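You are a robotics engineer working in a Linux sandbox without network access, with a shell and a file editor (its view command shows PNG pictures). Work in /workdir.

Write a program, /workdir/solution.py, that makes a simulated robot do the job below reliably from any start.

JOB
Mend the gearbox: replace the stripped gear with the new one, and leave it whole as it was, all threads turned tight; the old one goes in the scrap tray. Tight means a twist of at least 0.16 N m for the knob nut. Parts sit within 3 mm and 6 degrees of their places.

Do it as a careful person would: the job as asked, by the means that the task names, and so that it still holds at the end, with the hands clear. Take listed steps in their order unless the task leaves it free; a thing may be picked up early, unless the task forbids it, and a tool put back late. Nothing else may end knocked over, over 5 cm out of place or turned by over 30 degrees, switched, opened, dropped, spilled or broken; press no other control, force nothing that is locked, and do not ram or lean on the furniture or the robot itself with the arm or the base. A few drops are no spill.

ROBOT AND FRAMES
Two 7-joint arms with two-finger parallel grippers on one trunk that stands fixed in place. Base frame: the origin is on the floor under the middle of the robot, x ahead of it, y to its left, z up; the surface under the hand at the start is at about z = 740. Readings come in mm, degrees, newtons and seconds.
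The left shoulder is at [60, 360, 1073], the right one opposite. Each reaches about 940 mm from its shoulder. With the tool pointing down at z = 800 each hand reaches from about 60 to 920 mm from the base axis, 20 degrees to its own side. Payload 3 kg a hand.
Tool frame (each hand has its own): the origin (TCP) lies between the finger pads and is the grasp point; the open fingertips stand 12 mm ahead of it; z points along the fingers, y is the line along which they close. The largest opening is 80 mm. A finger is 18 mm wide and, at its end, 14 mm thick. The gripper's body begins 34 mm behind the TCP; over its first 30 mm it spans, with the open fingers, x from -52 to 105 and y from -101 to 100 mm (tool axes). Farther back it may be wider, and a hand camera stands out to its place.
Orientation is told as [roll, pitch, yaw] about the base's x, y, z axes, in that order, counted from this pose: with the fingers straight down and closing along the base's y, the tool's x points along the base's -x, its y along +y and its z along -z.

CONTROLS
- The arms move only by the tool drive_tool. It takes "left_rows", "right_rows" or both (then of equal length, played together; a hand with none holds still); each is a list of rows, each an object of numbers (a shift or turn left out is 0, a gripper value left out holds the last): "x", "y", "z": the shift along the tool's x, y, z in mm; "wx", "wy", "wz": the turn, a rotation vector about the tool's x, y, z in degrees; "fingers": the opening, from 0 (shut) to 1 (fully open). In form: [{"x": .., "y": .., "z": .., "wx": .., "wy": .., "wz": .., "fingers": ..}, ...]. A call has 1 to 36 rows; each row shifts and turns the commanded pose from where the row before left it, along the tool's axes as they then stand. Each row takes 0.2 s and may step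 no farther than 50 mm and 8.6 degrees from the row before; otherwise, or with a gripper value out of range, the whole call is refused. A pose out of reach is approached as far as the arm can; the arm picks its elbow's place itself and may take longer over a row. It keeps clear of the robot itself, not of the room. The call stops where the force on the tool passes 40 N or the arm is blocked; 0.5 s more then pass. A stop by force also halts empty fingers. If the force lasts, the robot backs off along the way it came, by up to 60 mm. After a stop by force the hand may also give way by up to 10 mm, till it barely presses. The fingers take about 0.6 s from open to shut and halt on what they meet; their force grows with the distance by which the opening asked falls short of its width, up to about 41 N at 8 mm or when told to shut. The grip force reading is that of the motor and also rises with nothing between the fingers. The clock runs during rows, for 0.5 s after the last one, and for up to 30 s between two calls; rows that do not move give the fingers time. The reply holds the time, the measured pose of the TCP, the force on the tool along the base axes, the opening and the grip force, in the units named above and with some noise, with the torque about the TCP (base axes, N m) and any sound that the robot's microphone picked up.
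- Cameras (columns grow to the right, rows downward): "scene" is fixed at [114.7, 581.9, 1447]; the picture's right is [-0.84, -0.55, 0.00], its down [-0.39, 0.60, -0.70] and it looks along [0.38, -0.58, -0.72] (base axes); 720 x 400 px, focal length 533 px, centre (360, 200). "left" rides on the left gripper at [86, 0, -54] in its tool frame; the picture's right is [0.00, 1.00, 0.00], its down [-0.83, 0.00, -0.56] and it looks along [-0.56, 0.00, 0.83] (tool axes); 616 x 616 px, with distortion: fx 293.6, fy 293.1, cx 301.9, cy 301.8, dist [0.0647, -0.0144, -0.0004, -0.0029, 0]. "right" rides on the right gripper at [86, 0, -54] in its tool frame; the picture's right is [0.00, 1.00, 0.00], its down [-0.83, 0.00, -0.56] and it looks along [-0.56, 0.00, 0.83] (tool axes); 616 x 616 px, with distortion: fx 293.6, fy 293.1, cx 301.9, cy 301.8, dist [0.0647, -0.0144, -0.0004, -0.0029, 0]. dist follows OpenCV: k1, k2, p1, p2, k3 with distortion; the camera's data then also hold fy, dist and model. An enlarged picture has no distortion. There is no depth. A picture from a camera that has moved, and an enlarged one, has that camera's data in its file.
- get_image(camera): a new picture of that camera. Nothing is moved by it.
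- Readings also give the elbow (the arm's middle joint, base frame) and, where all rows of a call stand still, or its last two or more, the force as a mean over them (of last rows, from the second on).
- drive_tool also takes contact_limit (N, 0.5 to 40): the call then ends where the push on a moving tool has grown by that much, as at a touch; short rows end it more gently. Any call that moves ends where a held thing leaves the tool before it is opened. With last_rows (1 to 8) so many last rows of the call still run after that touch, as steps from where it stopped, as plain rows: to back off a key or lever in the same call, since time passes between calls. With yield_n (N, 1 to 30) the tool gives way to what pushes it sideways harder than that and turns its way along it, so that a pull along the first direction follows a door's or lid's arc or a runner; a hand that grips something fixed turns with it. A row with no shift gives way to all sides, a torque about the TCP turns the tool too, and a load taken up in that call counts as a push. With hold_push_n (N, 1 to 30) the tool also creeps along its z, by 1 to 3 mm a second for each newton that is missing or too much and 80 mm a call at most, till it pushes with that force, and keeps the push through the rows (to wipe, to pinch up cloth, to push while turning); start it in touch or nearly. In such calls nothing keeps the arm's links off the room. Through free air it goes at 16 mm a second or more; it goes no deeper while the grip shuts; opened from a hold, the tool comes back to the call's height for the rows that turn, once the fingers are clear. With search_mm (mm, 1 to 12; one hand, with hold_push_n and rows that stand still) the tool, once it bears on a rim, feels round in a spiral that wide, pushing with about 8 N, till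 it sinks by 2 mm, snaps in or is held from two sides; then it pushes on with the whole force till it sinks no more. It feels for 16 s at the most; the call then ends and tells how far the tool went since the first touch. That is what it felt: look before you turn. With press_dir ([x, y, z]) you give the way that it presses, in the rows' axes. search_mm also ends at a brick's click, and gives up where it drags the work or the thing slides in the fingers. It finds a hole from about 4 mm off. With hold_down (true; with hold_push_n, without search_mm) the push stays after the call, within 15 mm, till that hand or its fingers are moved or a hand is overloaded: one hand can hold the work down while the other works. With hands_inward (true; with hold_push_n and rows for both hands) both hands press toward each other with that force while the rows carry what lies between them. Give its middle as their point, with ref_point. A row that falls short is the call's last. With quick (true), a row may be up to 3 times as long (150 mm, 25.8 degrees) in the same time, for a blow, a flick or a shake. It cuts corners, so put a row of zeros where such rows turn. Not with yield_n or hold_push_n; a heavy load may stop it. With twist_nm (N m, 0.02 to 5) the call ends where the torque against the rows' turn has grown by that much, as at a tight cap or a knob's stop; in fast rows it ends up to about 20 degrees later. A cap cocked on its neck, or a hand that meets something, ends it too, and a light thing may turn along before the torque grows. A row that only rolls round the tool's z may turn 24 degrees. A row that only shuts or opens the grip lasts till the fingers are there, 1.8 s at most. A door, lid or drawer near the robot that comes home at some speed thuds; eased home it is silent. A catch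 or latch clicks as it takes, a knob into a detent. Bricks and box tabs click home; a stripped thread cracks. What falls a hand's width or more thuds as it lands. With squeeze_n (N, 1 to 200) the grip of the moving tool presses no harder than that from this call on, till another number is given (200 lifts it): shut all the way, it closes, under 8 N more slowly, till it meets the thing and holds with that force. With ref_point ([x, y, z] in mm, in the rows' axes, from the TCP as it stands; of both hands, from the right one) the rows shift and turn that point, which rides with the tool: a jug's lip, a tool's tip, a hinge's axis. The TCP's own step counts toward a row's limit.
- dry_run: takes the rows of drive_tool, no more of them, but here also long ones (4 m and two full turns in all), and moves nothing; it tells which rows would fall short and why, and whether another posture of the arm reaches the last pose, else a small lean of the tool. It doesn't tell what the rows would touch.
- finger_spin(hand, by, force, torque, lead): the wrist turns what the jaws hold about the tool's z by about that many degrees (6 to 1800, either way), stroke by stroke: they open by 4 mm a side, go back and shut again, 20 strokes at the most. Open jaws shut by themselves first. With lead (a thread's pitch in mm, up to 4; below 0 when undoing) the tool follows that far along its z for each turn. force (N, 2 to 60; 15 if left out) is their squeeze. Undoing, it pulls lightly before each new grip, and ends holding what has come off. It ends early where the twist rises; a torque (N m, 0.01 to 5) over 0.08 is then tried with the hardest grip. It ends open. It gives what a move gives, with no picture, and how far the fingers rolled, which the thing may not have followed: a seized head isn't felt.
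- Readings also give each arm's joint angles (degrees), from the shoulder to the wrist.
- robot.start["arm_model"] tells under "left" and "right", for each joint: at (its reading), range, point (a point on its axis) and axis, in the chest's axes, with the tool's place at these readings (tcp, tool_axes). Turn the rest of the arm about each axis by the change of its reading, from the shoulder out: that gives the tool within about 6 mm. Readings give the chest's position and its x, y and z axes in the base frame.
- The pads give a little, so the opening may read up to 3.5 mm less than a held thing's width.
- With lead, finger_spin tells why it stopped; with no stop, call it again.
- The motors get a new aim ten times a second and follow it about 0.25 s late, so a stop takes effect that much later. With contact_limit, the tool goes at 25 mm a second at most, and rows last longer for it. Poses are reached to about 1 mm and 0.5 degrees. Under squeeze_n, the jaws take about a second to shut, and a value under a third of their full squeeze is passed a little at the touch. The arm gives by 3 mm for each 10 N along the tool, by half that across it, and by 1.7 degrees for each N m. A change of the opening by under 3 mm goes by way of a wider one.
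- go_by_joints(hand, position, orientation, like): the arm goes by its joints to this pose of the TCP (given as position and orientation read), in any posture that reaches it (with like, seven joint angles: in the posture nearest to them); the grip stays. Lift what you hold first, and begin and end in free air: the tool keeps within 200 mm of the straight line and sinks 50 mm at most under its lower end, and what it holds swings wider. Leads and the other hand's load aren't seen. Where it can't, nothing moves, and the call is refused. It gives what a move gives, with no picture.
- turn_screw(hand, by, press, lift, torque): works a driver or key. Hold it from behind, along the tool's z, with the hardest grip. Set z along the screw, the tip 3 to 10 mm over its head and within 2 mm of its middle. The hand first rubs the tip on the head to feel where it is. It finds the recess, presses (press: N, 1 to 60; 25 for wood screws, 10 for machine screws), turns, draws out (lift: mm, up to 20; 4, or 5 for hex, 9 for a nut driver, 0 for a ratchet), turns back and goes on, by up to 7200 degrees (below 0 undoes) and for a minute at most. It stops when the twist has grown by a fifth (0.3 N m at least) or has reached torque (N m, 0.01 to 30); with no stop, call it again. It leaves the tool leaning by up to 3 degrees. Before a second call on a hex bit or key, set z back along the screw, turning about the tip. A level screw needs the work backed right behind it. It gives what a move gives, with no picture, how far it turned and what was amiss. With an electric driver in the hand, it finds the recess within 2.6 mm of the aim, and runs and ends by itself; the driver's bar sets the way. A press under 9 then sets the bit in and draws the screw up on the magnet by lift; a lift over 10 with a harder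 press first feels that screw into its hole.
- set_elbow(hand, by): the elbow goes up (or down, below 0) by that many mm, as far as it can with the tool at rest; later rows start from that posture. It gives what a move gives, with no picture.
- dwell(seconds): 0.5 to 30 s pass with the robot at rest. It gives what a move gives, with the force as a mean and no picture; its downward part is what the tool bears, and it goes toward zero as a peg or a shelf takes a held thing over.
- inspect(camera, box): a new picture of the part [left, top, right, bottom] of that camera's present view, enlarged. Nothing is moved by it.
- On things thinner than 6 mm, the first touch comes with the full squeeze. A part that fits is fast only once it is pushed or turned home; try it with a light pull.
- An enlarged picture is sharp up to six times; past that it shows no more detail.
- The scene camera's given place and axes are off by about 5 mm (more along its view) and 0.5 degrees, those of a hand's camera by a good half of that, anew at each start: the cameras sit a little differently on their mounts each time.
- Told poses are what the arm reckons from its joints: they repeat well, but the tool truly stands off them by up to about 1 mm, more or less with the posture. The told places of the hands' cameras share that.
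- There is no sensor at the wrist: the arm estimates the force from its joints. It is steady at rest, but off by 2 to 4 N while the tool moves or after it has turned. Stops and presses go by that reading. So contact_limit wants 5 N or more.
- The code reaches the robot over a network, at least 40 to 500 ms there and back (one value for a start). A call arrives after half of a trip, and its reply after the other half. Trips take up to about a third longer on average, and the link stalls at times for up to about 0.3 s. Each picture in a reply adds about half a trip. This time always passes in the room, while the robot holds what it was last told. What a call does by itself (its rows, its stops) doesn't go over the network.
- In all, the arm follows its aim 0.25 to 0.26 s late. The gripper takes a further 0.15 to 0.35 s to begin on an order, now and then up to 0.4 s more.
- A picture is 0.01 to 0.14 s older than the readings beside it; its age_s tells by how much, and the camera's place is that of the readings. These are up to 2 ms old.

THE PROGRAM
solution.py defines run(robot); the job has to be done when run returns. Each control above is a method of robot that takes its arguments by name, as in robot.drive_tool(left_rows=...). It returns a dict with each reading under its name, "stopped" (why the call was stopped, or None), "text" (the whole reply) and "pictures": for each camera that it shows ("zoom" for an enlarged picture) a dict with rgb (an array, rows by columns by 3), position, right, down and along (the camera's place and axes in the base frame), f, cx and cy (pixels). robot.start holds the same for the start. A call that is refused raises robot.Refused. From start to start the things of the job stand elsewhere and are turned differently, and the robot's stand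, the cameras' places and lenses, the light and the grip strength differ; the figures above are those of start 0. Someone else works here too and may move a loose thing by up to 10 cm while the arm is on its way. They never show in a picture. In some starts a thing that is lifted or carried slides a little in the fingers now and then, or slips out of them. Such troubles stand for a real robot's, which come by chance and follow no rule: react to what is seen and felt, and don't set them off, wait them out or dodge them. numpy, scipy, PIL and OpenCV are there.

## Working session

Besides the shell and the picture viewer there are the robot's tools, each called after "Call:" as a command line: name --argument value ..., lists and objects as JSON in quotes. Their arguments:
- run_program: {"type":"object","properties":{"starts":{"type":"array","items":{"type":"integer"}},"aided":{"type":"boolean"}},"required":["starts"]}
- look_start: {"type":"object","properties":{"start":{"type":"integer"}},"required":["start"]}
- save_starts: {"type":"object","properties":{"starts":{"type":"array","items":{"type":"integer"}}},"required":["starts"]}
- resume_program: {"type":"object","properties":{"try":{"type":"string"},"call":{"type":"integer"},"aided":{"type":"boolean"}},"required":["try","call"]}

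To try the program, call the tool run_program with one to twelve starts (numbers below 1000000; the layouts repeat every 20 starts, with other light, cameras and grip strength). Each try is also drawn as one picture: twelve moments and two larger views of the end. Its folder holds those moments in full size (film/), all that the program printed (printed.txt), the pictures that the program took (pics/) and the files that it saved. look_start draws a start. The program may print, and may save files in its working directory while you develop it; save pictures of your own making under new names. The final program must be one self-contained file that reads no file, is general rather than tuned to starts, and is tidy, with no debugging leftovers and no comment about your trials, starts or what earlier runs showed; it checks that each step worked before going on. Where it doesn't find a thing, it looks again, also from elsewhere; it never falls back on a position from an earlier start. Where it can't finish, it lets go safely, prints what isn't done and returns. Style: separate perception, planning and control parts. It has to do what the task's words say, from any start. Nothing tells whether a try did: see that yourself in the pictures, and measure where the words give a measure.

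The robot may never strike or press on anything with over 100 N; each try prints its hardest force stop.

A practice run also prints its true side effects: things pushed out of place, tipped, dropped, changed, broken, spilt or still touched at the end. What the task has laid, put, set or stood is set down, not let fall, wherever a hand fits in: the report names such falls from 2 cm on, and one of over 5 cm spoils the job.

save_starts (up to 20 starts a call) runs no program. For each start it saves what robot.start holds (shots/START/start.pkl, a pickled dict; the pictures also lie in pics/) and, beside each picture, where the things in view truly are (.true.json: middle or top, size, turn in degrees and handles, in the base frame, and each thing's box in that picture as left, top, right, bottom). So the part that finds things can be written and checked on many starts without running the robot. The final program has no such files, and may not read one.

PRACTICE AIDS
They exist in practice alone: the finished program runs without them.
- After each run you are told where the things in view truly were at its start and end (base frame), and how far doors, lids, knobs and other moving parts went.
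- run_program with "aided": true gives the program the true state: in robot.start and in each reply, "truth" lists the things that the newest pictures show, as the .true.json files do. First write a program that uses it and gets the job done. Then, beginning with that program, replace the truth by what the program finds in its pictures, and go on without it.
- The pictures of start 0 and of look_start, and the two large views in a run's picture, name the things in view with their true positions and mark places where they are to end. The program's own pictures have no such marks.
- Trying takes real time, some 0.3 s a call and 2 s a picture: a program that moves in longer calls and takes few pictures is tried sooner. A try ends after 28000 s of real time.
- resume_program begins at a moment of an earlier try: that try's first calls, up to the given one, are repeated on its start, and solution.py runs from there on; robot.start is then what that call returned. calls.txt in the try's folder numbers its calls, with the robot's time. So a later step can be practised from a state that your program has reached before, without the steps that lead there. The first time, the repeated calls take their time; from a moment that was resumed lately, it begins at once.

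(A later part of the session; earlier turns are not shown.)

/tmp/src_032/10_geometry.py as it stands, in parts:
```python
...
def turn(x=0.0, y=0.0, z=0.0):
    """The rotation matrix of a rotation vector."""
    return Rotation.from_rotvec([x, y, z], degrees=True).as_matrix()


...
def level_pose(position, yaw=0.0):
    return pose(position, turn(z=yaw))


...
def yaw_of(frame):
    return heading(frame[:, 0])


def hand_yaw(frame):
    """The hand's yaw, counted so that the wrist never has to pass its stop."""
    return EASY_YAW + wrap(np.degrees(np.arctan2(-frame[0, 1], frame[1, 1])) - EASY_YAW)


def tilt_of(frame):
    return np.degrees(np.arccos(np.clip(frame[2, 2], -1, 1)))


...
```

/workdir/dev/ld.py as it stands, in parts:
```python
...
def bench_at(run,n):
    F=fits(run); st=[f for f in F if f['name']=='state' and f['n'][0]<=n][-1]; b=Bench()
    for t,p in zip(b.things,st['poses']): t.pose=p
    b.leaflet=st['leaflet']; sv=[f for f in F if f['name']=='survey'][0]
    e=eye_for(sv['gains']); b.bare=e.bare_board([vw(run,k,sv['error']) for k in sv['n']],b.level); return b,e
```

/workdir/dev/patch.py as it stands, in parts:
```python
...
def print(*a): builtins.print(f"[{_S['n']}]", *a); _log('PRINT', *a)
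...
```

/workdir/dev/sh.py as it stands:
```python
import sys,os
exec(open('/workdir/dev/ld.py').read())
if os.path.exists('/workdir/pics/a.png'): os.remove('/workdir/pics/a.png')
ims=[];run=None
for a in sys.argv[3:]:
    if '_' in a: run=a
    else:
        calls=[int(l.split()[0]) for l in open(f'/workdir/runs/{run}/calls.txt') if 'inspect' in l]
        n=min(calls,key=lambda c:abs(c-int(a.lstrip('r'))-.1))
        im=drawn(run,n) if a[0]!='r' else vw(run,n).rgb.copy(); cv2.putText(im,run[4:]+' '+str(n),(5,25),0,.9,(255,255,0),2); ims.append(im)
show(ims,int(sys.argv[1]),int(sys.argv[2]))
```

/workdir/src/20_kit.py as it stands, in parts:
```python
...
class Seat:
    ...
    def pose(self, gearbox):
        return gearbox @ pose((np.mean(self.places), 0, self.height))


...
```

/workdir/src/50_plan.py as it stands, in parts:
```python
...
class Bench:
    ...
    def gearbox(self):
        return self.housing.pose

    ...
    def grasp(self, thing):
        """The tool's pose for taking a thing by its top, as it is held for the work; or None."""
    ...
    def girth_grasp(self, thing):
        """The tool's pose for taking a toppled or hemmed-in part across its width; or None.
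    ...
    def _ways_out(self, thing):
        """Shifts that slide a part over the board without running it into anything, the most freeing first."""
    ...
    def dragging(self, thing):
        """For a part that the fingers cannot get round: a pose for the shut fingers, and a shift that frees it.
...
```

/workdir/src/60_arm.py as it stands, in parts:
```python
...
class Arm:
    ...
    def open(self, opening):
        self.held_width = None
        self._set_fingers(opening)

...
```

```bash
cd /workdir && cat src/30_fit.py src/40_eye.py
```

```text
# ======================================================================================
# Perception: pictures, and fitting the parts' edges to them
# ======================================================================================

FLAT = (0, 1, 5)              # what a fit may change: x, y, z and the turns about them
LEVEL = (0, 1, 2, 5)
FREE = (0, 1, 2, 3, 4, 5)


class View:
    """An undistorted picture of the hand camera, with the poses of camera and tool."""

    def __init__(self, picture, mount, mount_error, opening):
        self.told = self.told_pose(picture)
        self.tool = self.told @ inv(mount)
        self.camera = self.told @ mount_error
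        self.focal = picture["f"]
        self.centre = np.array([picture["cx"], picture["cy"]])
        self.opening = opening
        self._show(np.ascontiguousarray(picture["rgb"], np.uint8))

    def _show(self, rgb):
        self.rgb = rgb
        self.tones = cv2.GaussianBlur(np.sqrt(rgb.astype(np.float32) + 12), (0, 0), 1.0)
        self._directions = {}

    def coarse(self, point):
        """The same view with one pixel for each mm at the point, in which no teeth show."""
        scale = 1 / self.pixels_per_mm(point)
        view = copy(self)
        view.focal, view.centre = self.focal * scale, (self.centre + 0.5) * scale - 0.5
        view._show(cv2.resize(self.rgb, None, fx=scale, fy=scale, interpolation=cv2.INTER_AREA))
        return view

    @staticmethod
    def told_pose(picture):
        axes = np.column_stack([picture["right"], picture["down"], picture["along"]])
        return pose(picture["position"], Rotation.from_matrix(axes).as_matrix())

    @property
    def eye(self):
        return self.camera[:3, 3]

    def project(self, points):
        local = (points - self.eye) @ self.camera[:3, :3]
        return self.centre + self.focal * local[..., :2] / np.maximum(local[..., 2:], 1.0)

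    def pixels_per_mm(self, point):
        return self.focal / max((point - self.eye) @ self.camera[:3, 2], 20.0)

    def shows(self, points, margin=4):
        """Which points lie in the picture and are not hidden by the hand."""
        pixels = self.project(points)
        seen = ((pixels > margin) & (pixels < np.array(self.rgb.shape[1::-1]) - 1 - margin)).all(-1)
        to_tool = inv(self.tool)
        eye = apply(to_tool, self.eye)
        rays = apply(to_tool, points) - eye + 1e-9
        for low, high in finger_boxes(self.opening) + [PALM_BOX]:
            first, second = (low - eye) / rays, (high - eye) / rays
            enter, leave = np.minimum(first, second).max(-1), np.maximum(first, second).min(-1)
            seen &= ~((enter < leave) & (enter < 1) & (leave > 0))
        return seen

    def directions(self, blur):
        """Per pixel the doubled angle of the edge there, as a vector of length 0 to 1."""
        blur = round(blur * 2) / 2
        if 0 not in self._directions:
            gx = cv2.Sobel(self.tones, cv2.CV_32F, 1, 0, scale=1 / 8)
            gy = cv2.Sobel(self.tones, cv2.CV_32F, 0, 1, scale=1 / 8)
            xx, yy, xy = (gx * gx).sum(-1), (gy * gy).sum(-1), (gx * gy).sum(-1)
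            floor = max(5 * np.median(xx + yy), 0.004)
            self._directions[0] = np.dstack([xx - yy, 2 * xy]) / (xx + yy + floor)[..., None]
        if blur not in self._directions:
            self._directions[blur] = cv2.GaussianBlur(self._directions[0], (0, 0), blur)
        return self._directions[blur]

    def edges_of(self, shape, frame, covers=()):
        """The shape's edge points that should show (own frame), and their normals in the picture.

        covers lists (shape, pose) of other things that may hide some.
        """
        points, tangents, probes = shape.edges(apply(inv(frame), self.eye))
        seen = self.shows(apply(frame, points))
        for other, other_frame in [(shape, frame), *covers]:
            back = inv(other_frame)
            seen[seen] = ~other.hides(apply(back @ frame, probes[seen]), apply(back, self.eye))
        points = points[seen]
        along = self.project(apply(frame, points + 0.1 * tangents[seen])) - self.project(apply(frame, points))
        along /= norm(along, axis=1, keepdims=True) + 1e-9
        return points, np.column_stack([-along[:, 1], along[:, 0]])

    def agreement(self, placed, normals, blur=0.0):
        """How well sets of edge points (..., n, 3) fall on edges of their direction: up to 1."""
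        field = self.directions(blur)
        pixels = np.clip(np.round(self.project(placed)).astype(int), 0, np.array(field.shape[1::-1]) - 1)
        found = field[pixels[..., 1], pixels[..., 0]]
        wanted = np.column_stack([normals[:, 0] ** 2 - normals[:, 1] ** 2, 2 * normals.prod(1)])
        return (found * wanted).sum((-1, -2)) / max(len(normals), 40)

    def nearest_edges(self, pixels, normals, reach):
        """For each pixel the strongest near edge along its normal, and a weight for it."""
        offsets = span(reach + 1.5, 0.5)
        spots = (pixels[:, None] + normals[:, None] * offsets[:, None]).astype(np.float32)
        tones = cv2.remap(self.tones, spots[..., 0], spots[..., 1], cv2.INTER_CUBIC,
                          borderMode=cv2.BORDER_REPLICATE)
        slope = norm(tones[:, 4:] - tones[:, :-4], axis=-1) / 2
        before, here, after = slope[:, :-2], slope[:, 1:-1], slope[:, 2:]
        offsets = offsets[3:-3]
        merit = here * (here >= before) * (here > after) * np.exp(-(offsets / reach) ** 2)
        pick = np.arange(len(pixels)), merit.argmax(1)
        bend = np.minimum(before[pick] - 2 * here[pick] + after[pick], -1e-6)
        offset = offsets[pick[1]] + np.clip(0.25 * (before[pick] - after[pick]) / bend, -0.5, 0.5)
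        strength = here[pick] * (merit[pick] > 0)
        return pixels + normals * offset[:, None], strength ** 2 / (strength ** 2 + 0.15 ** 2)


@dataclass
class Fit:
    pose: np.ndarray
    score: float


def best_first(fits):
    return sorted(fits, key=lambda fit: -fit.score)


def score_of(shape, frame, views, covers=()):
    scores = []
    for view in views:
        points, normals = view.edges_of(shape, frame, covers)
        scores.append(view.agreement(apply(frame, points), normals))
    return float(np.mean(scores))


def refine(shape, frame, views, freedom, reach=0.7, covers=()):
    """Moves a pose that is right to within reach (mm) until the edges match."""
    freedom = list(freedom)
    for share in (1.0, 0.7, 0.5, 0.3, 0.2, 0.2):
        matches = []
        for view in views:
            points, normals = view.edges_of(shape, frame, covers)
            if len(points):
                pixels = max(share * reach * view.pixels_per_mm(frame[:3, 3]), 2.0)
                targets, weights = view.nearest_edges(view.project(apply(frame, points)), normals, pixels)
                matches.append((view, points, normals, targets, weights, pixels))
        if not matches:
            return Fit(frame, 0.0)
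        for _ in range(3):
            system, pull = 1e-3 * np.eye(len(freedom)), np.zeros(len(freedom))
            for view, points, normals, targets, weights, pixels in matches:
                placed = apply(frame, points)
                at = view.project(placed)
                miss = ((targets - at) * normals).sum(1)
                by_shift = np.column_stack([((view.project(placed + 0.01 * axis) - at) * normals).sum(1) * 100
                                            for axis in np.eye(3)])
                by_turn = np.radians(np.cross(placed - frame[:3, 3], by_shift))
                slopes = np.hstack([by_shift, by_turn])[:, freedom]
                weighted = slopes.T * weights / (1 + (miss / (0.3 * pixels)) ** 2)
                system += weighted @ slopes
                pull += weighted @ miss
            step = np.zeros(6)
            step[freedom] = np.clip(np.linalg.solve(system, pull), -5, 5)
            frame = shifted(turned(frame, turn(*step[3:])), step[:3])
    return Fit(frame, score_of(shape, frame, views, covers))


def search(shape, guesses, shifts, step, views, freedom, covers=(), keep=3):
    """Tries every guess at every shift in the first view, and refines the best few."""
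    view = views[0]
    rough = []
    for guess in guesses:
        points, normals = view.edges_of(shape, guess, covers)
        thin = slice(None, None, max(len(points) // 200, 1))
        blur = 0.4 * step * view.pixels_per_mm(guess[:3, 3])
        scores = view.agreement(apply(guess, points[thin]) + shifts[:, None], normals[thin], blur)
        rough.append(Fit(shifted(guess, shifts[scores.argmax()]), scores.max()))
    return best_first(refine(shape, fit.pose, views, freedom, 1.4 * step, covers)
                      for fit in best_first(rough)[:keep])[0]


def triangulate(shape, guess, shifts, views):
    """Shifts a pose to where each view likes it best, and takes the place where those sights cross."""
    system, pull, edges = np.zeros((3, 3)), np.zeros(3), []
    for view in views:
        points, normals = view.edges_of(shape, guess)
        placed = apply(guess, points)
        sight = unit(guess[:3, 3] - view.eye)
        across = np.eye(3) - np.outer(sight, sight)
        system += across
        pull += across @ shifts[view.agreement(placed + shifts[:, None], normals, 1.0).argmax()]
        edges.append((view, placed, normals))
    shift = np.linalg.solve(system, pull)
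    return Fit(shifted(guess, shift), np.mean([view.agreement(placed + shift, normals, 1.0)
                                               for view, placed, normals in edges]))


def spun(frame, pitch, count):
    """The pose in several turns about its own axis, spread over one pitch of its teeth."""
    return [frame @ level_pose((0, 0, 0), pitch * (index / count - 0.5)) for index in range(count)]


def flat_shifts(reach, step):
    return grid(span(reach, step), span(reach, step), [0.0])


# ======================================================================================
# Perception: finding and measuring things
# ======================================================================================

MAP_CELL = 2.0                # maps show the arm's work area from above
MAP_X = np.arange(200.0, 900.0, MAP_CELL)
MAP_Y = np.arange(-460.0, 680.0, MAP_CELL)
GOLDEN_ANGLE = 137.5          # steps by it spread directions evenly


def map_cells(points):
    cells = np.round((points[:, :2] - [MAP_X[0], MAP_Y[0]]) / MAP_CELL).astype(int)
    return tuple(np.clip(cells, 0, [len(MAP_X) - 1, len(MAP_Y) - 1]).T)


def likeness(shape, yaw, mask, board):
    """For each cell, how well a patch of the mask fills the shape's outline; board round it helps."""
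    offsets = span(norm(shape.half) + 12, MAP_CELL)
    inside = shape.shades(grid(offsets, offsets, [0.0]) @ turn(z=yaw))
    inside = inside.reshape(len(offsets), -1).astype(np.float32)
    border = cv2.dilate(inside, cv2.getStructuringElement(cv2.MORPH_ELLIPSE, (11, 11))) - inside
    return sum(cv2.filter2D(cells.astype(np.float32), -1, zone / zone.sum(), borderType=cv2.BORDER_CONSTANT)
               for cells, zone in ((mask, inside), (0.3 * board - 0.7 * mask, border)))


def likely_places(kind, mask, board, level, count):
    """Poses at which a map of the kind's colour shows its outline, the likeliest first."""
    yaws = [0.0] if kind.teeth else np.arange(0.0, 180.0, 5.0)
    scores = np.array([likeness(kind.shape, yaw, mask, board) for yaw in yaws])
    best = scores.max(0)
    for _ in range(count):
        row, column = np.unravel_index(best.argmax(), best.shape)
        if best[row, column] < 0.45:
            return
        yield level_pose((MAP_X[row], MAP_Y[column], level), yaws[scores[:, row, column].argmax()])
        cv2.circle(best, (int(column), int(row)), int(1.5 * kind.shape.radius / MAP_CELL), 0, -1)


def spins(kind, guess):
    """The turns of a guess that a search has to try."""
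    return spun(guess, 360 / kind.teeth, 6) if kind.teeth else spun(guess, 12, 8)


def match(kind, guesses, shifts, views, freedom, covers=()):
    """The best fit of a kind of thing near the guesses."""
    guesses = [spin for guess in guesses for spin in spins(kind, guess)]
    fit = search(kind.shape, guesses, shifts, kind.detail, views, freedom, covers)
    if kind.pinion_teeth:
        whole_teeth = spun(fit.pose, 180, kind.teeth // 2)
        best = max(whole_teeth, key=lambda frame: score_of(kind.shape, frame, views[:1]))
        fit = refine(kind.shape, best, views, freedom, covers=covers)
    return fit


def attitudes(kind, long_axis):
    """The ways in which a fallen part may be turned; of a long one, its long axis is roughly known."""
    if kind.teeth:
        tilts = np.degrees(np.arccos(np.linspace(1, -1, 500)))
        return [turn(z=GOLDEN_ANGLE * index) @ turn(y=tilt) for index, tilt in enumerate(tilts)]
    along = turn(z=heading(long_axis)) @ turn(y=-np.degrees(np.arcsin(long_axis[2])))
    return [along @ turn(z=yaw) @ turn(y=pitch) @ turn(x=roll) @ turn(z=end)
            for yaw, pitch, roll, end in grid(span(4, 2), span(15, 5), span(75, 25), [0, 180])]


def match_anyhow(kind, middle, long_axis, views):
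    """The best fit of a part that lies in any attitude near a point."""
    coarse, shifts = [view.coarse(middle) for view in views], flat_shifts(10.5, 1.5)
    rough = [triangulate(kind.blank, pose(middle - rotation @ kind.shape.middle, rotation), shifts, coarse)
             for rotation in attitudes(kind, long_axis)]
    rough = [refine(kind.blank, fit.pose, coarse, FREE, 4.0) for fit in best_first(rough)[:24]]
    guesses = [best_first(rough)[0].pose]
    for fit in best_first(rough):
        if len(guesses) < 3 and all(fit.pose[:3, 2] @ guess[:3, 2] < 0.99 for guess in guesses):
            guesses.append(fit.pose)
    reverse = turned(np.eye(4), turn(x=180) if kind.teeth else turn(z=180), kind.shape.middle)
    return best_first(match(kind, [guess], flat_shifts(2 * kind.detail, kind.detail), [view], FREE)
                      for guess in (*guesses, guesses[0] @ reverse) for view in views)[0]


class Eye:
    """The hand's camera. It looks from wherever the arm stands."""

    def __init__(self, robot, arm):
        self.robot, self.arm = robot, arm
        lens = robot.start["pictures"][arm.side]
        self.size = lens["rgb"].shape[0]
        self.matrix = np.array([[lens["f"], 0, lens["cx"]], [0, lens.get("fy", lens["f"]), lens["cy"]], [0, 0, 1]])
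        self.distortion = np.array(lens.get("dist", np.zeros(5)), float)
        self.mount = inv(arm.pose) @ View.told_pose(lens)
        self.mount_error = np.eye(4)
        self.gains = np.ones(3)

    def _take(self, box):
        reply = self.robot.inspect(camera=self.arm.side, box=[int(edge) for edge in box])
        return View(reply["pictures"]["zoom"], self.mount, self.mount_error, self.arm.opening)

    def wide_view(self):
        return self._take([0, 0, self.size, self.size])

    def close_view(self, points, margin):
        """An enlarged picture that shows the points, and a margin (mm) round them."""
        local = apply(inv(self.arm.pose @ self.mount @ self.mount_error), points)
        depths = np.maximum(local[:, 2:], 20.0)
        rays = np.column_stack([np.clip(local[:, :2] / depths, -1.1, 1.1), np.ones(len(local))])
        pixels = cv2.projectPoints(rays, np.zeros(3), np.zeros(3), self.matrix, self.distortion)[0][:, 0]
        half = np.ptp(pixels, axis=0).max() / 2 + margin * self.matrix[0, 0] / depths.mean()
        half = int(np.clip(half, self.size / 14, self.size / 2))
        middle = np.clip(np.round((pixels.min(0) + pixels.max(0)) / 2), half, self.size - half)
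        return self._take([*(middle - half), *(middle + half)])

    def colour_map(self, view, colour, level):
        """Which cells of the map, laid at this height, show the colour."""
        points = grid(MAP_X, MAP_Y, [level])
        pixels = view.project(points).reshape(len(MAP_X), len(MAP_Y), 2).astype(np.float32)
        rgb = cv2.remap(view.rgb, pixels[..., 0], pixels[..., 1], cv2.INTER_LINEAR)
        mask = colour.covers(self._hsv(rgb))
        mask[mask] = view.shows(points[mask.ravel()])
        return mask

    def _hsv(self, rgb):
        """Colours under balanced light; what is overexposed stays white."""
        balanced = np.minimum(rgb * self.gains / 255, self.gains.min())
        return cv2.cvtColor(balanced.astype(np.float32), cv2.COLOR_RGB2HSV)

    @staticmethod
    def _samples(view, points):
        pixels = np.round(view.project(points[view.shows(points)])).astype(int)
        return view.rgb[pixels[:, 1], pixels[:, 0]]

    def _shows_colour(self, kind, frame, view):
        samples = self._samples(view, apply(frame, kind.shape.faces * [1, 1, 0] + kind.shape.middle))
        return len(samples) > 5 and kind.colour.covers(self._hsv(samples[None])).mean() > 0.2

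    def _believes(self, kind, fit, view, expected=False):
        """Whether the edges match well enough; less will do for a part in its colour and expected place."""
        if not self._shows_colour(kind, fit.pose, view):
            return fit.score >= kind.good_score + 0.08
        return fit.score >= kind.good_score * (0.75 if expected else 1.0)

    def balance_colours(self, view, gearbox):
        """Takes the board beside the gearbox as the measure of the light's colour."""
        samples = self._samples(view, apply(gearbox, grid(span(150, 10), [-85, -75, -65, -55, 85, 95], [0.0])))
        self.gains = BOARD_RGB / np.maximum(np.median(samples, axis=0), 1)

    def calibrate(self, sightings, spacing):
        """Works out how the camera truly sits on the hand, and returns where two marks are.

        The marks lie at one height, a known spacing apart. A sighting is (view, which mark,
        where the view put it).
        """
        def misses(unknowns):
            error, marks = pose(unknowns[:3], turn(*unknowns[3:6])), unknowns[6:].reshape(2, 3)
            between = marks[1] - marks[0]
            terms = [unknowns[:3] / 4, unknowns[3:6] / 0.4, [(norm(between) - spacing) / 0.3, between[2] / 0.3]]
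            for view, mark, point in sightings:
                seen = apply(inv(view.camera), point)
                miss = apply(inv(view.told @ error), marks[mark]) - seen
                depth_miss = seen * (miss @ seen) / (seen @ seen)
                terms.append((miss - 0.8 * depth_miss) / 0.25)
            return np.concatenate(terms)

        marks = [np.mean([point for _, mark, point in sightings if mark == index], 0) for index in (0, 1)]
        solved = least_squares(misses, np.concatenate([np.zeros(6), *marks]), loss="soft_l1", f_scale=2)
        if np.median(np.abs(solved.fun)) > 3:
            raise Trouble("the pictures of the gearbox do not agree with each other")
        self.mount_error = pose(solved.x[:3], turn(*solved.x[3:6]))
        return solved.x[6:].reshape(2, 3)

    def examine(self, kind, guesses, reach, freedom=FREE, covers=()):
        """The thing's pose, if it lies within reach of a guess, and the view that was taken."""
        view = self.close_view(apply(guesses[0], kind.shape.skin), reach + 3)
        fit = match(kind, guesses, flat_shifts(reach, kind.detail), [view], freedom, covers)
        expected = freedom == FREE and distance(fit.pose, guesses[0]) < 1.5
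        return (fit.pose if self._believes(kind, fit, view, expected) else None), view

    def spot(self, kind, view, level, count=3, taken=()):
        """Looks through a wide view for a thing that stands at about this height.

        Things at the poses in taken are passed over.
        """
        mask, board = (self.colour_map(view, colour, level + kind.shape.height / 2)
                       for colour in (kind.colour, BOARD_BLUE))
        for guess in likely_places(kind, mask, board, level, count + len(taken)):
            if any(flat_distance(guess, other) < kind.shape.radius for other in taken):
                continue
            guesses = [guess] if kind.teeth else spun(guess, 360, 2)
            found, _ = self.examine(kind, guesses, 16 * kind.detail, LEVEL)
            if found is not None:
                return found
        return None

    def patches(self, kind, views, level, taken):
        """Where all views show something of a kind's colour and size: (middle, long axis) each."""
        heights = level + np.arange(-45.0, 130.0, 5.0)
        volume = np.stack([np.all([self.colour_map(view, kind.colour, height) for view in views], 0)
                           for height in heights], -1)
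        labels, _ = ndimage.label(ndimage.uniform_filter(volume.astype(np.float32), (5, 5, 3)) > 0.12)
        found = []
        for label, box in enumerate(ndimage.find_objects(labels), 1):
            points = grid(MAP_X[box[0]], MAP_Y[box[1]], heights[box[2]])[(labels[box] == label).ravel()]
            for other in taken:
                points = points[norm(points[:, :2] - other[:2, 3], axis=1) > kind.shape.radius + 3]
            if len(points) > 30 and 0.8 < np.ptp(points[:, :2], axis=0).max() / kind.shape.radius < 4.2:
                found.append(points)
        return [(points.mean(0), np.linalg.eigh(np.cov(points.T))[1][:, -1])
                for points in sorted(found, key=len, reverse=True)]

    def make_out(self, kind, middle, long_axis, views):
        """The pose of a part that views from several sides show, however it lies, or None."""
        found = match_anyhow(kind, middle, long_axis, views).pose
        witnesses = 0
        for view in views:
            fit = search(kind.shape, [found], flat_shifts(3, kind.detail), kind.detail, [view], (0, 1, 2))
            witnesses += self._shows_colour(kind, fit.pose, view) and self._believes(kind, fit, view, True)
        return found if witnesses >= 2 else None

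    def in_hand(self, kind, guess):
        """The pose of the thing between the fingers, which may have slid or swung there."""
        view = self.close_view(apply(guess, kind.shape.skin), 8)
        axes, tcp = view.tool[:3, :3], view.tool[:3, 3]
        fits = []
        for reach, angles in ((1.8, [0.0]), (8.0, span(28, 7))):
            guesses = [turned(guess, turn(*angle * axes[:, 1]), tcp) for angle in angles]
            slides = span(reach, kind.detail)
            shifts = grid(slides, span(kind.detail, kind.detail), slides) @ axes.T
            fits.append(match(kind, guesses, shifts, [view], FREE))
            if fits[-1].score > 1.2 * kind.good_score:
                break
        fit = best_first(fits)[0]
        return fit.pose if fit.score >= 0.8 * kind.good_score else None

    def pin_view(self, shape, guess):
        return self.close_view(apply(guess, [[0, 0, 0], [0, 0, shape.height]]), shape.radius + 8)

    @staticmethod
    def locate_pin(shape, guess, views, covers):
        """The place of a shaft or stud that views from two sides show, or None."""
        for reach in (2.5, 7.0):
            fit = search(shape, [shifted(guess, UP * rise) for rise in (0, -0.8, 0.8)],
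                         flat_shifts(reach, 0.4), 0.5, views, (0, 1, 2), covers)
            if min(refine(shape, fit.pose, [view], (0, 1), covers=covers).score for view in views) > 0.35:
                return fit.pose[:3, 3]
        return None

    def bare_board(self, views, level):
        """A map of how far each cell lies inside the bare part of the board."""
        bare = np.any([self.colour_map(view, BOARD_BLUE, level) for view in views], 0)
        return MAP_CELL * cv2.distanceTransform(cv2.medianBlur(bare.astype(np.uint8), 3), cv2.DIST_L2, 5)

    def leaflet_foot(self, views, gearbox):
        """A pose on the line where the leaflet stands, its x axis away from the gearbox, or None."""
        level = gearbox[2, 3] - BOARD_THICKNESS
        paper = np.any([self.colour_map(view, WHITE, level) for view in views], 0)
        paper = cv2.medianBlur(paper.astype(np.uint8), 5)
        gaps, along = np.arange(60.0, 300.0, MAP_CELL), span(300, 4)
        best, best_step = None, 0.2
        for yaw in wrap(yaw_of(gearbox) + 90, 180) + span(20, 0.5):
            across = level_pose((*gearbox[:2, 3], level), yaw)
            whiteness = paper[map_cells(apply(across, grid(gaps, along, [0.0])))].reshape(len(gaps), -1).mean(1)
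            steps = whiteness[2:] - 2 * whiteness[:-2]
            if steps.max() > best_step:
                best, best_step = across @ pose((gaps[steps.argmax() + 1], 0, 0)), steps.max()
        return best
```

```bash
cd /workdir && cat dev/patch.py dev/drop.py dev/ld.py dev/mkresume.py lg.sh; cat dev/resume.py | cut -c1-200 | head -50
```

```text
# ---------------------------------------------------------------- development logging
import builtins, pickle, sys, time, traceback
np.set_printoptions(suppress=True, precision=2, linewidth=200)
_LOG = open('log.txt', 'w'); _T0 = time.time(); _S = dict(n=0, t=0, fits=[], truth=None)
def _log(*a): builtins.print(*a, file=_LOG, flush=True)
def print(*a): builtins.print(f"[{_S['n']}]", *a); _log('PRINT', *a)
def _who():
    f = sys._getframe(2); names = []
    while f:
        if isinstance(f.f_locals.get('self'), (Mechanic, Eye, Arm)) and f.f_code.co_name not in ('_drive', '_take', 'follow', '<listcomp>'): names.append(f.f_code.co_name)
        f = f.f_back
    return '<'.join(names[:3])
def _p(T): return 'None' if T is None else f"{T[:3,3].round(2).tolist()} y{yaw_of(T):.1f} t{tilt_of(T):.1f}"
class _Robot:
    def __init__(s, r): s.r = r; s.start = r.start; s.Refused = r.Refused
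    def __getattr__(s, name):
        def call(**k):
            if _S.get('drop') and 'left_rows' in k and _S['m'].load is not None and _who().startswith('go'):
                rows = k['left_rows']
                if _S['drop'] <= len(rows):
                    i = _S['drop'] - 1; rows = [dict(r) for r in (rows + [{'z': 0.0}] * 4)[:i + 4]] + [{'fingers': 0.0}]
                    rows[i]['fingers'] = (_S['m'].arm.opening + 8) / 80; k['left_rows'] = rows; _S['drop'] = None; _log('DROP')
                else: _S['drop'] -= len(rows)
            rep = getattr(s.r, name)(**k); _S['n'] += 1
            side = 'right' if 'right_rows' in k else 'left'
            if rep.get('truth'): _S['truth'] = rep['truth']
            if side + '_position' in rep:
                g = lambda key: np.round(rep[side + '_' + key], 2).tolist()
                extra = {a: b for a, b in rep.items() if not a.startswith(('left', 'right', 'chest', 'stop')) and a not in ('text', 'pictures', 'truth', 'time_s')}
                _log(_S['n'], f"t{rep['time_s']}/{time.time()-_T0:.0f}", _who(), g('position'), g('orientation'), 'F', g('contact_force'), 'Tz', g('ft_torque')[2], 'w', g('gripper_width'), 'g', g('finger_force'), 'J', ','.join(str(round(a)) for a in g('joint angles')), ('STOP ' + rep['stopped'][:130]) if rep['stopped'] else '', extra or '')
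            return rep
        return call
_NAMES = {id(v): k for k, v in list(globals().items()) if isinstance(v, Kind)}
_TRUE = dict(NEW_GEAR='new gear', OLD_GEAR='stripped gear', ORANGE_GEAR='orange gear', NUT='knob nut', COVER='gearbox cover', TRAY='scrap tray')
def _keep(**k):
    with open('fits.pkl', 'ab') as f: pickle.dump(k, f)
_match = match
def match(kind, guesses, shifts, views, freedom, covers=()):
    t = time.process_time(); fit = _match(kind, guesses, shifts, views, freedom, covers); name = _NAMES.get(id(kind), '?')
    tr = [t for t in _S['truth'] or [] if t['name'] == _TRUE.get(name) and 'centre' in t]
    tr = sorted(tr, key=lambda t: norm(np.array(t['centre']) - fit.pose[:3, 3]))[:1]
    _log(_S['n'], '  FIT', _who(), name, _p(fit.pose), f's{fit.score:.2f} cpu{time.process_time()-t:.1f}', *[('true', t['centre'], t['yaw'], t['tilt']) for t in tr])
    _keep(n=[v.n for v in views], name=name, guess=guesses[0], pose=fit.pose, score=fit.score, opening=views[0].opening, error=inv(views[0].told) @ views[0].camera, who=_who())
    return fit
_take = Eye._take
def _take2(self, box):
    v = _take(self, box); v.n = _S['n']; return v
Eye._take = _take2
_pin = Eye.locate_pin
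def _pin2(shape, guess, views, covers):
    r = _pin(shape, guess, views, covers); T = guess if r is None else pose(r, guess[:3, :3])
    _log(_S['n'], '  PIN', r, 'off', T[:3, 3] - guess[:3, 3], [round(score_of(shape, T, [v], covers), 2) for v in views])
    _keep(n=[v.n for v in views], name='PIN%g' % shape.height, guess=guess, pose=T, score=0, opening=views[0].opening, error=inv(views[0].told) @ views[0].camera, who='pin')
    return r
Eye.locate_pin = staticmethod(_pin2)
_cal = Eye.calibrate
def _cal2(self, s, sp):
    r = _cal(self, s, sp); _log('  CAL', len(s), r.tolist(), self.mount_error[:3, 3], turn_between(np.eye(4), self.mount_error), 'gains', self.gains); return r
Eye.calibrate = _cal2
_foot = Eye.leaflet_foot
def _foot2(self, v, g):
    r = _foot(self, v, g); _log('  LEAFLET', _p(r), [x.n for x in v]); _keep(name='survey', n=[x.n for x in v], gearbox=g, gains=self.gains, error=self.mount_error, opening=80); return r
Eye.leaflet_foot = _foot2
_patches = Eye.patches
def _patches2(self, kind, views, level, taken):
    t = time.process_time(); r = _patches(self, kind, views, level, taken)
    _log(_S['n'], '  PATCHES', [m.round().tolist() for m, _ in r[:4]], f'cpu{time.process_time()-t:.1f}')
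    _keep(name='patches', kind=_NAMES[id(kind)], n=[v.n for v in views], level=level, taken=taken, gains=self.gains, error=self.mount_error, truth=_true(_NAMES[id(kind)])); return r
Eye.patches = _patches2
def _true(name): return [(t['centre'], t['yaw'], t['tilt']) for t in _S['truth'] or [] if t['name'] == _TRUE.get(name) and 'centre' in t]
_any = match_anyhow
def match_anyhow(kind, middle, axis, views):
    global match
    t = time.process_time(); logged, match = match, _match
    fit = _any(kind, middle, axis, views); match = logged; name = _NAMES[id(kind)]
    _log(_S['n'], '  ANY', name, _p(fit.pose), f's{fit.score:.2f} cpu{time.process_time()-t:.1f}', _true(name))
    _keep(n=[v.n for v in views], name=name, middle=middle, axis=axis, pose=fit.pose, score=fit.score, opening=80, error=inv(views[0].told) @ views[0].camera, who='any', truth=_true(name))
    return fit
_transfer = Mechanic.persist
def _transfer2(s, name, put, *things):
    _log('=====', _S['n'], name); _S['m'] = s
    _S['drop'] = _RNG.integers(1, 24) if _RNG.random() < DROP else None
    _keep(name='state', n=[_S['n']], poses=[t.pose for t in s.bench.things], leaflet=s.bench.leaflet)
    return _transfer(s, name, put, *things)
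Mechanic.persist = _transfer2
DROP = 0.0; _RNG = np.random.default_rng()
_run = run
def run(robot):
    try: _run(_Robot(robot))
    except Exception: print(traceback.format_exc()[-900:])
DROP = 0.6
import glob,pickle
exec(''.join(open(f).read() for f in sorted(glob.glob('/workdir/src/*.py'))))
np.set_printoptions(suppress=True,precision=2,linewidth=160)
def rd(p,o): return pose(p,Rotation.from_euler('xyz',o,degrees=True).as_matrix()@np.diag([-1.,1,-1]))
def load(pat,err=None):
    d=pickle.load(open(sorted(glob.glob('/workdir/runs/'+pat))[0],'rb'))
    v=View(d['pic'],inv(rd(d['p'],d['o']))@View.told_pose(d['pic']),np.eye(4) if err is None else err,d['w']); v.truth=d['truth']; return v
def draw(v,*items,covers=()):
    im=v.rgb.copy()
    for sh,fr in items:
        p,n=v.edges_of(sh,fr,covers)
        for q in v.project(apply(fr,p)): cv2.circle(im,tuple(np.round(q*8).astype(int)),7,(255,0,255),-1,cv2.LINE_AA,3)
    return im
def show(ims,cols=4,size=460,out='/workdir/pics/a.png'):
    ims=[cv2.resize(i,(size,size),interpolation=cv2.INTER_AREA) for i in ims]
    while len(ims)%cols: ims.append(0*ims[0])
    cv2.imwrite(out,np.vstack([np.hstack(ims[i:i+cols]) for i in range(0,len(ims),cols)])[...,::-1])

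import json,time
def fits(run):
    out=[]
    with open(f'/workdir/runs/{run}/fits.pkl','rb') as f:
        while True:
            try: out.append(pickle.load(f))
            except EOFError: return out
MOUNT=pose((86.1,0,-53.4),np.array([[0,1,0],[-.8269,0,-.5624],[-.5624,0,.8269]]).T)
def vw(run,n,error=np.eye(4),opening=80):
    calls=[int(l.split()[0]) for l in open(f'/workdir/runs/{run}/calls.txt') if 'inspect' in l]; files=sorted(glob.glob(f'/workdir/runs/{run}/pics/*_zoom.json'),key=lambda f:int(f.split('/')[-1].split('_')[0])); b=files[calls.index(n)-len(calls)][:-5]; j=json.load(open(b+'.json')); j['rgb']=cv2.imread(b+'.png')[...,::-1]
    return View(j,MOUNT,error,opening)
def fv(run,n):
    f=[f for f in fits(run) if n in f['n'] and 'pose' in f][-1]; return f,vw(run,n,f['error'],f['opening'])
def eye_for(gains):
    e=Eye.__new__(Eye); e.gains=gains; return e
def shape_named(name): return globals()[name].shape if not name.startswith('PIN') else [s.pin for s in (MIDDLE_SEAT,ORANGE_SEAT,COVER_SEAT,NUT_SEATS[0]) if 'PIN%g'%s.pin.height==name][0]
def drawn(run,n):
    try: f,v=fv(run,n)
    except IndexError: return vw(run,n).rgb
    return draw(v,(shape_named(f['name']),f['pose']))
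def bench_at(run,n):
    F=fits(run); st=[f for f in F if f['name']=='state' and f['n'][0]<=n][-1]; b=Bench()
    for t,p in zip(b.things,st['poses']): t.pose=p
    b.leaflet=st['leaflet']; sv=[f for f in F if f['name']=='survey'][0]
    e=eye_for(sv['gains']); b.bare=e.bare_board([vw(run,k,sv['error']) for k in sv['n']],b.level); return b,e
# mkresume.py RUN n first_step astray_index [extra code]
import sys,base64,zlib
exec(open('/workdir/dev/ld.py').read())
run,n,step,idx=sys.argv[1],*map(int,sys.argv[2:5]); b,e=bench_at(run,n); sv=[f for f in fits(run) if f['name']=='survey'][0]
st=dict(poses=[None if t.pose is None else t.pose.tolist() for t in b.things],leaflet=b.leaflet.round().astype(int).tolist(),bare=b.bare.round().astype(int).tolist(),gains=sv['gains'].tolist(),error=sv['error'].tolist())
open('/workdir/dev/resume.py','w').write(f'''
import json, zlib, base64
_ST = json.loads(zlib.decompress(base64.b64decode({base64.b64encode(zlib.compress(json.dumps(st).encode()))!r})))
_persist3 = Mechanic.persist; _K = [0]
def _persist4(s, name, step, *things):
    _K[0] += 1
    if _K[0] == 1:
        for t, p in zip(s.bench.things, _ST['poses']): t.pose = None if p is None else np.array(p)
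        s.bench.leaflet = np.array(_ST['leaflet'], float); s.bench.bare = np.array(_ST['bare'], float); s.eye.gains = np.array(_ST['gains']); s.eye.mount_error = np.array(_ST['error'])
        if {idx} >= 0: t = s.bench.things[{idx}]; t.astray = True; t.pose = pose((*s.arm.pose[:2, 3], s.bench.level))
    if {step} <= _K[0] - 1 <= LAST: _persist3(s, name, step, *things)
Mechanic.persist = _persist4; LAST = {step}
_run2 = run
def run(robot):
    robot.start = dict(robot.start, pictures=robot.get_image(camera='left')['pictures'])
    _run2(robot)
'''+'\n'.join(sys.argv[5:])+'\n')
#!/bin/sh
# lg.sh run from to [grep]
awk -v a=$2 -v b=$3 '{if($1+0>0)n=$1+0} n>=a&&n<=b' /workdir/runs/$1/log.txt | grep -E "${4:-.}" | sed -e 's/examine<//' -e 's/in_hand<see_load/hand/' -e 's/  */ /g' -e "s/('true', /T/" -e 's/\.0\([],)]\)/\1/g' -e 's/, /,/g' -e 's/ cpu0\.[0-9]//' -e 's/ t[0-9.]*\/[0-9]*//' -e "${J:-s/ J [-0-9,]*//}" -e 's/stopped in row/row/' -e 's/(left hand)//' | cut -c1-${W:-175}

import json, zlib, base64
_ST = json.loads(zlib.decompress(base64.b64decode(b'eJzsvd2O88yOpXkrhTr2/hD/P30rG33QA9QcNdCN6Tmbmx+LClJLtGzLcmbazmSB8RbE/XmlLT9LjJBk6v/7z//9v/7Pf/2f//xv//Hvf//7X/Wf5lLILeWUo/Mp/de/XD79h/unj/8rPadSK+Xc
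_persist3 = Mechanic.persist; _K = [0]
def _persist4(s, name, step, *things):
    _K[0] += 1
    if _K[0] == 1:
        for t, p in zip(s.bench.things, _ST['poses']): t.pose = None if p is None else np.array(p)
        s.bench.leaflet = np.array(_ST['leaflet'], float); s.bench.bare = np.array(_ST['bare'], float); s.eye.gains = np.array(_ST['gains']); s.eye.mount_error = np.array(_ST['error'])
        if 3 >= 0: t = s.bench.things[3]; t.astray = True; t.pose = pose((*s.arm.pose[:2, 3], s.bench.level))
    if 4 <= _K[0] - 1 <= LAST: _persist3(s, name, step, *things)
Mechanic.persist = _persist4; LAST = 4
_run2 = run
def run(robot):
    robot.start = dict(robot.start, pictures=robot.get_image(camera='left')['pictures'])
    _run2(robot)
```

```bash
cd /workdir && cat runs/038_start63/printed.txt; W=200 ./lg.sh 038_start63 0 200 'FIT|ANY|PRINT|STOP|drag' | head -60; ls runs/038_start63 runs/038_start63/film
```

```text
[40] Stopped: the hand has no room to take the cover. Not done: take off the cover; take out the orange gear; lay the stripped gear in the scrap tray; fit the new gear; put the orange gear back; put the cover back; screw the first knob nut tight; screw the second knob nut tight; check the finished work.
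4 FIT spot<_search_round COVER [421.49,99.28,748.9] y-89.9 t0.0 s0.54 T[419,106,764],-90,42)
5 FIT spot<_search_round COVER [414.91,-23.59,749.78] y-95.4 t0.0 s0.12 T[419,106,764],-90,42)
8 FIT spot<_search_round COVER [412.58,104.62,751.56] y-91.1 t0.0 s0.46 T[419,106,764],-90,42)
9 FIT spot<_search_round COVER [414.1,-38.24,747.42] y84.6 t0.0 s0.11 T[419,106,764],-90,42)
12 FIT spot<_search_round COVER [421.42,103.82,751.31] y-88.8 t0.0 s0.53 T[419,106,764],-90,42)
13 FIT spot<_search_round COVER [414.9,-17.56,751.81] y84.5 t0.0 s0.11 T[419,106,764],-90,42)
20 ANY COVER [420.25,105.66,760.11] y-89.8 t41.5 s0.91 cpu10.9 [([419,106,764],-90,42)]
23 FIT see<_hover_over COVER [420.08,106.21,761.08] y-89.9 t42.0 s0.76 T[419,106,764],-90,42)
24 feel_to<_drag_out<take [418,105.7,782.5] [0.2,32,-179.6] F [-0.8,-1.8,1.3] Tz 0.21 w 0.0 g 25.6 
25 feel_to<_drag_out<take [418,105.6,778.8] [0.2,32,-179.6] F [-0.7,0.7,-0.8] Tz 0.06 w 0.0 g 25.8 
26 feel_to<_drag_out<take [257.7,105.4,776.1] [0,31.9,179.9] F [1.3,1.8,-2.7] Tz -0.2 w 0.0 g 26.0 
27 go<rise<_drag_out [257.2,105.3,807.8] [0,31.8,180] F [2.2,2,-1.2] Tz -0.14 w 0.0 g 25.6 
31 FIT spot<_search_round COVER [414.92,105.65,753.18] y-90.9 t0.0 s0.58 T[416,106,758],-90,17)
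34 FIT see<_hover_over COVER [412.27,105.68,752.73] y-90.1 t1.4 s0.35 T[416,106,758],-90,17)
40 FIT spot<_search_round COVER [414.74,103.74,748.89] y-89.5 t0.0 s0.70 T[416,106,758],-90,17)
PRINT Stopped: the hand has no room to take the cover. Not done: take off the cover; take out the orange gear; lay the stripped gear in the scrap tray; fit the new gear; put the orange gear back; put 
runs/038_start63:
calls.txt
film
film.png
fits.pkl
log.txt
pics
printed.txt
solution.py

runs/038_start63/film:
00_0s.png
01_25s.png
02_48s.png
03_66s.png
04_94s.png
05_123s.png
06_154s.png
07_193s.png
08_246s.png
09_291s.png
10_358s.png
11_431s.png
```

View /workdir/runs/038_start63/film.png

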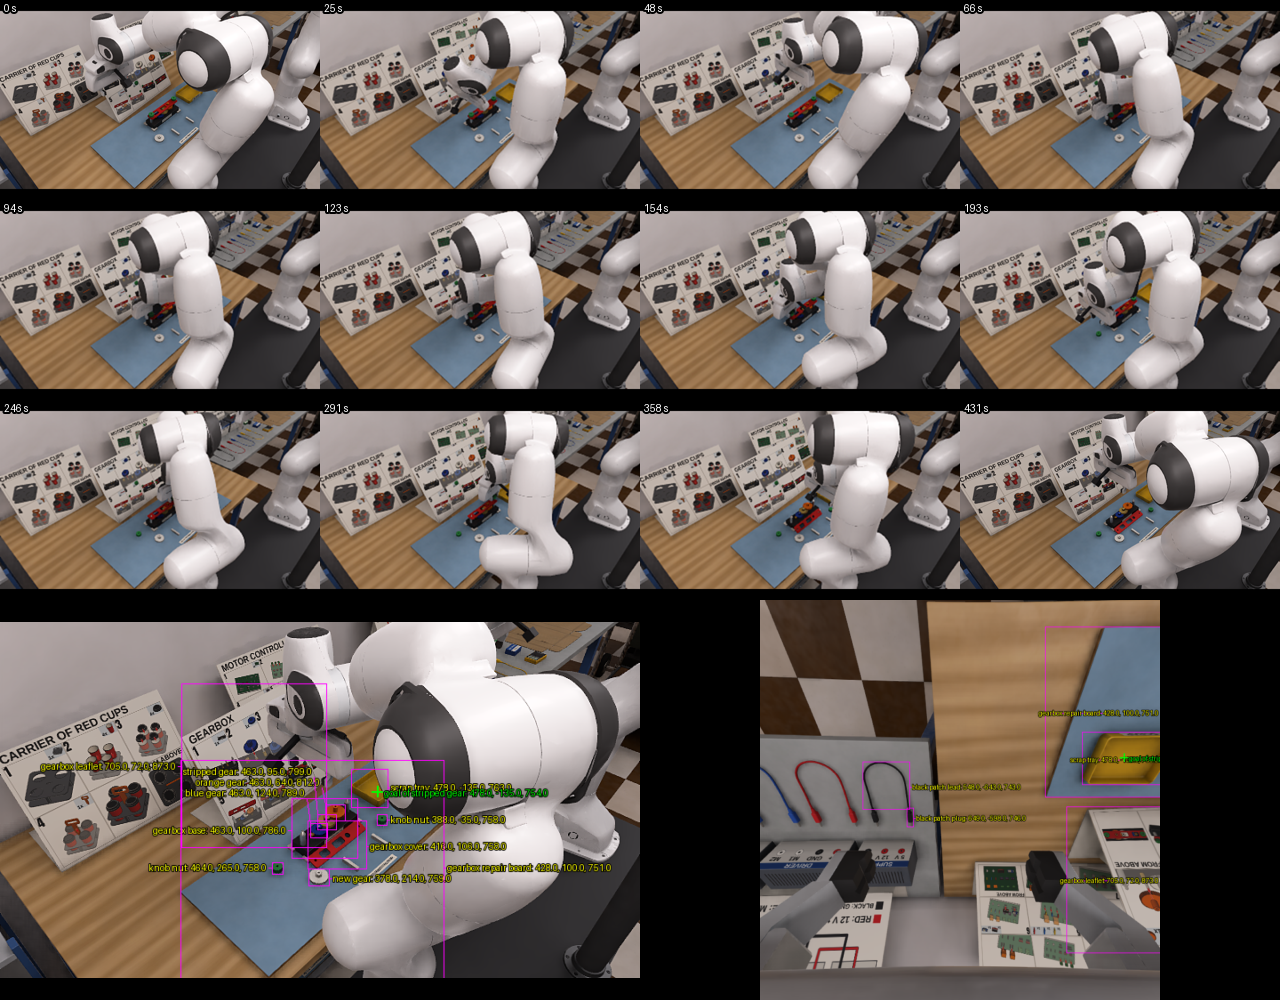

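```bash
cd /workdir && python dev/sh.py 3 520 038_start63 r3 20 23 r30 34 40
```

```text
Traceback (most recent call last):
  File "/workdir/dev/sh.py", line 10, in <module>
    im=drawn(run,n) if a[0]!='r' else vw(run,n).rgb.copy(); cv2.putText(im,run[4:]+' '+str(n),(5,25),0,.9,(255,255,0),2); ims.append(im)
                                      ~~^^^^^^^
  File "<string>", line 28, in vw
IndexError: list index out of range
```

View /workdir/pics/a.png

```text
The path /workdir/pics/a.png does not exist. Please provide a valid path.
```

```bash
cd /workdir && ls runs/038_start63/pics | tail -50 | tr '\n' ' '; echo; tail -45 runs/038_start63/calls.txt | cut -c1-80; df -h . | tail -1; ls pics | head
```

```text
214_left.json 214_left.png 217_zoom.json 217_zoom.png 218_zoom.json 218_zoom.png 219_zoom.json 219_zoom.png 221_zoom.json 221_zoom.png 223_zoom.json 223_zoom.png 224_zoom.json 224_zoom.png 226_zoom.json 226_zoom.png 227_zoom.json 227_zoom.png 228_zoom.json 228_zoom.png 231_zoom.json 231_zoom.png 233_zoom.json 233_zoom.png 235_zoom.json 235_zoom.png 240_zoom.json 240_zoom.png 248_zoom.json 248_zoom.png 249_zoom.json 249_zoom.png 252_zoom.json 252_zoom.png 257_zoom.json 257_zoom.png 258_zoom.json 258_zoom.png 
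175 328.6 s drive_tool
176 329.9 s drive_tool
177 330.3 s get_image
178 332.1 s drive_tool
179 334.3 s drive_tool
180 334.7 s inspect
181 336.0 s inspect
182 337.0 s inspect
183 339.6 s drive_tool
184 340.0 s inspect
185 341.3 s inspect
186 342.4 s inspect
187 345.0 s drive_tool
188 345.4 s inspect
189 346.6 s inspect
190 347.6 s inspect
191 351.4 s drive_tool
192 352.9 s drive_tool
193 353.3 s inspect
194 355.2 s drive_tool
195 355.6 s inspect
196 357.6 s drive_tool
197 358.0 s inspect
198 376.3 s drive_tool
199 378.0 s drive_tool
200 378.5 s inspect
201 381.0 s drive_tool
202 382.9 s drive_tool
203 390.2 s drive_tool
204 391.5 s drive_tool
205 393.6 s drive_tool
206 398.0 s drive_tool
207 398.3 s inspect
208 399.5 s inspect
209 405.9 s drive_tool
210 407.9 s drive_tool
211 408.3 s inspect
212 411.6 s drive_tool
213 414.1 s go_by_joints
214 416.3 s drive_tool
215 418.0 s drive_tool
216 418.5 s inspect
217 419.8 s inspect
218 429.2 s drive_tool
219 430.8 s drive_tool
/dev/vda        252G  7.0G   75G   9% /
m0.png
m1.png
```

```bash
cd /workdir && cat > /tmp/t.py <<'E'
exec(open('/workdir/dev/ld.py').read())
b,e=bench_at('033_start63',174)
print(b.gearbox[:3,3], b.rails.pose[:3,3], yaw_of(b.rails.pose))
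for t in b.things: print(t.name, t.pose[:3,3])
for P in [level_pose((414.74,103.74,748.89),-89.5), pose((417,106,754),turn(z=-90)@turn(x=17)),pose((420.25,105.66,760.11),turn(z=-90)@turn(x=42))]:
    b.cover.pose=P
    w=b._ways_out(b.cover)
    print(len(w), np.array(w[:40:4]).round().tolist())
    print('grasp',b.grasp(b.cover) is not None,'girth',b.girth_grasp(b.cover) is not None)
    try: t,s=b.dragging(b.cover); print('drag',s,hand_yaw(t),tilt_of(t))
    except Trouble as x: print(x)
E
python /tmp/t.py
```

```text
[462.39 100.24 749.66] [347.03  80.   749.01] -90.01080370761291
gearbox [462.39 100.24 749.66]
knob nut [462.85 265.61 749.67]
knob nut [387.91 -34.75 749.77]
cover [462.11 100.52 810.23]
orange gear [462.39  64.24 799.66]
stripped gear [462.39  95.24 789.66]
new gear [377.41 214.22 749.95]
blue gear [462.39 124.24 779.66]
scrap tray [ 477.31 -134.67  748.64]
cover rest [347.03  80.   749.01]
416 [[-160.0, 0.0, 0.0], [-164.0, -44.0, 0.0], [-155.0, 0.0, 0.0], [-156.0, 90.0, 0.0], [-152.0, 88.0, 0.0], [-150.0, -40.0, 0.0], [-143.0, 83.0, 0.0], [-141.0, -141.0, 0.0], [-139.0, 80.0, 0.0], [-134.0, 78.0, 0.0]]
grasp False girth False
the hand has no room to take the cover
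481 [[-160.0, 0.0, 0.0], [-164.0, 44.0, 0.0], [-160.0, -92.0, 0.0], [-156.0, 90.0, 0.0], [-150.0, 40.0, 0.0], [-147.0, 85.0, 0.0], [-145.0, 39.0, 0.0], [-131.0, 131.0, 0.0], [-141.0, -141.0, 0.0], [-139.0, -80.0, 0.0]]
grasp False girth False
drag [-160.      0.01    0.  ] 0.0 148.0
491 [[-160.0, 0.0, 0.0], [-164.0, 44.0, 0.0], [-160.0, 93.0, 0.0], [-155.0, -41.0, 0.0], [-150.0, 40.0, 0.0], [-147.0, 85.0, 0.0], [-145.0, 39.0, 0.0], [-145.0, 0.0, 0.0], [-141.0, -141.0, 0.0], [-127.0, 127.0, 0.0]]
grasp False girth False
drag [-160.      0.01    0.  ] -180.0 148.0
```

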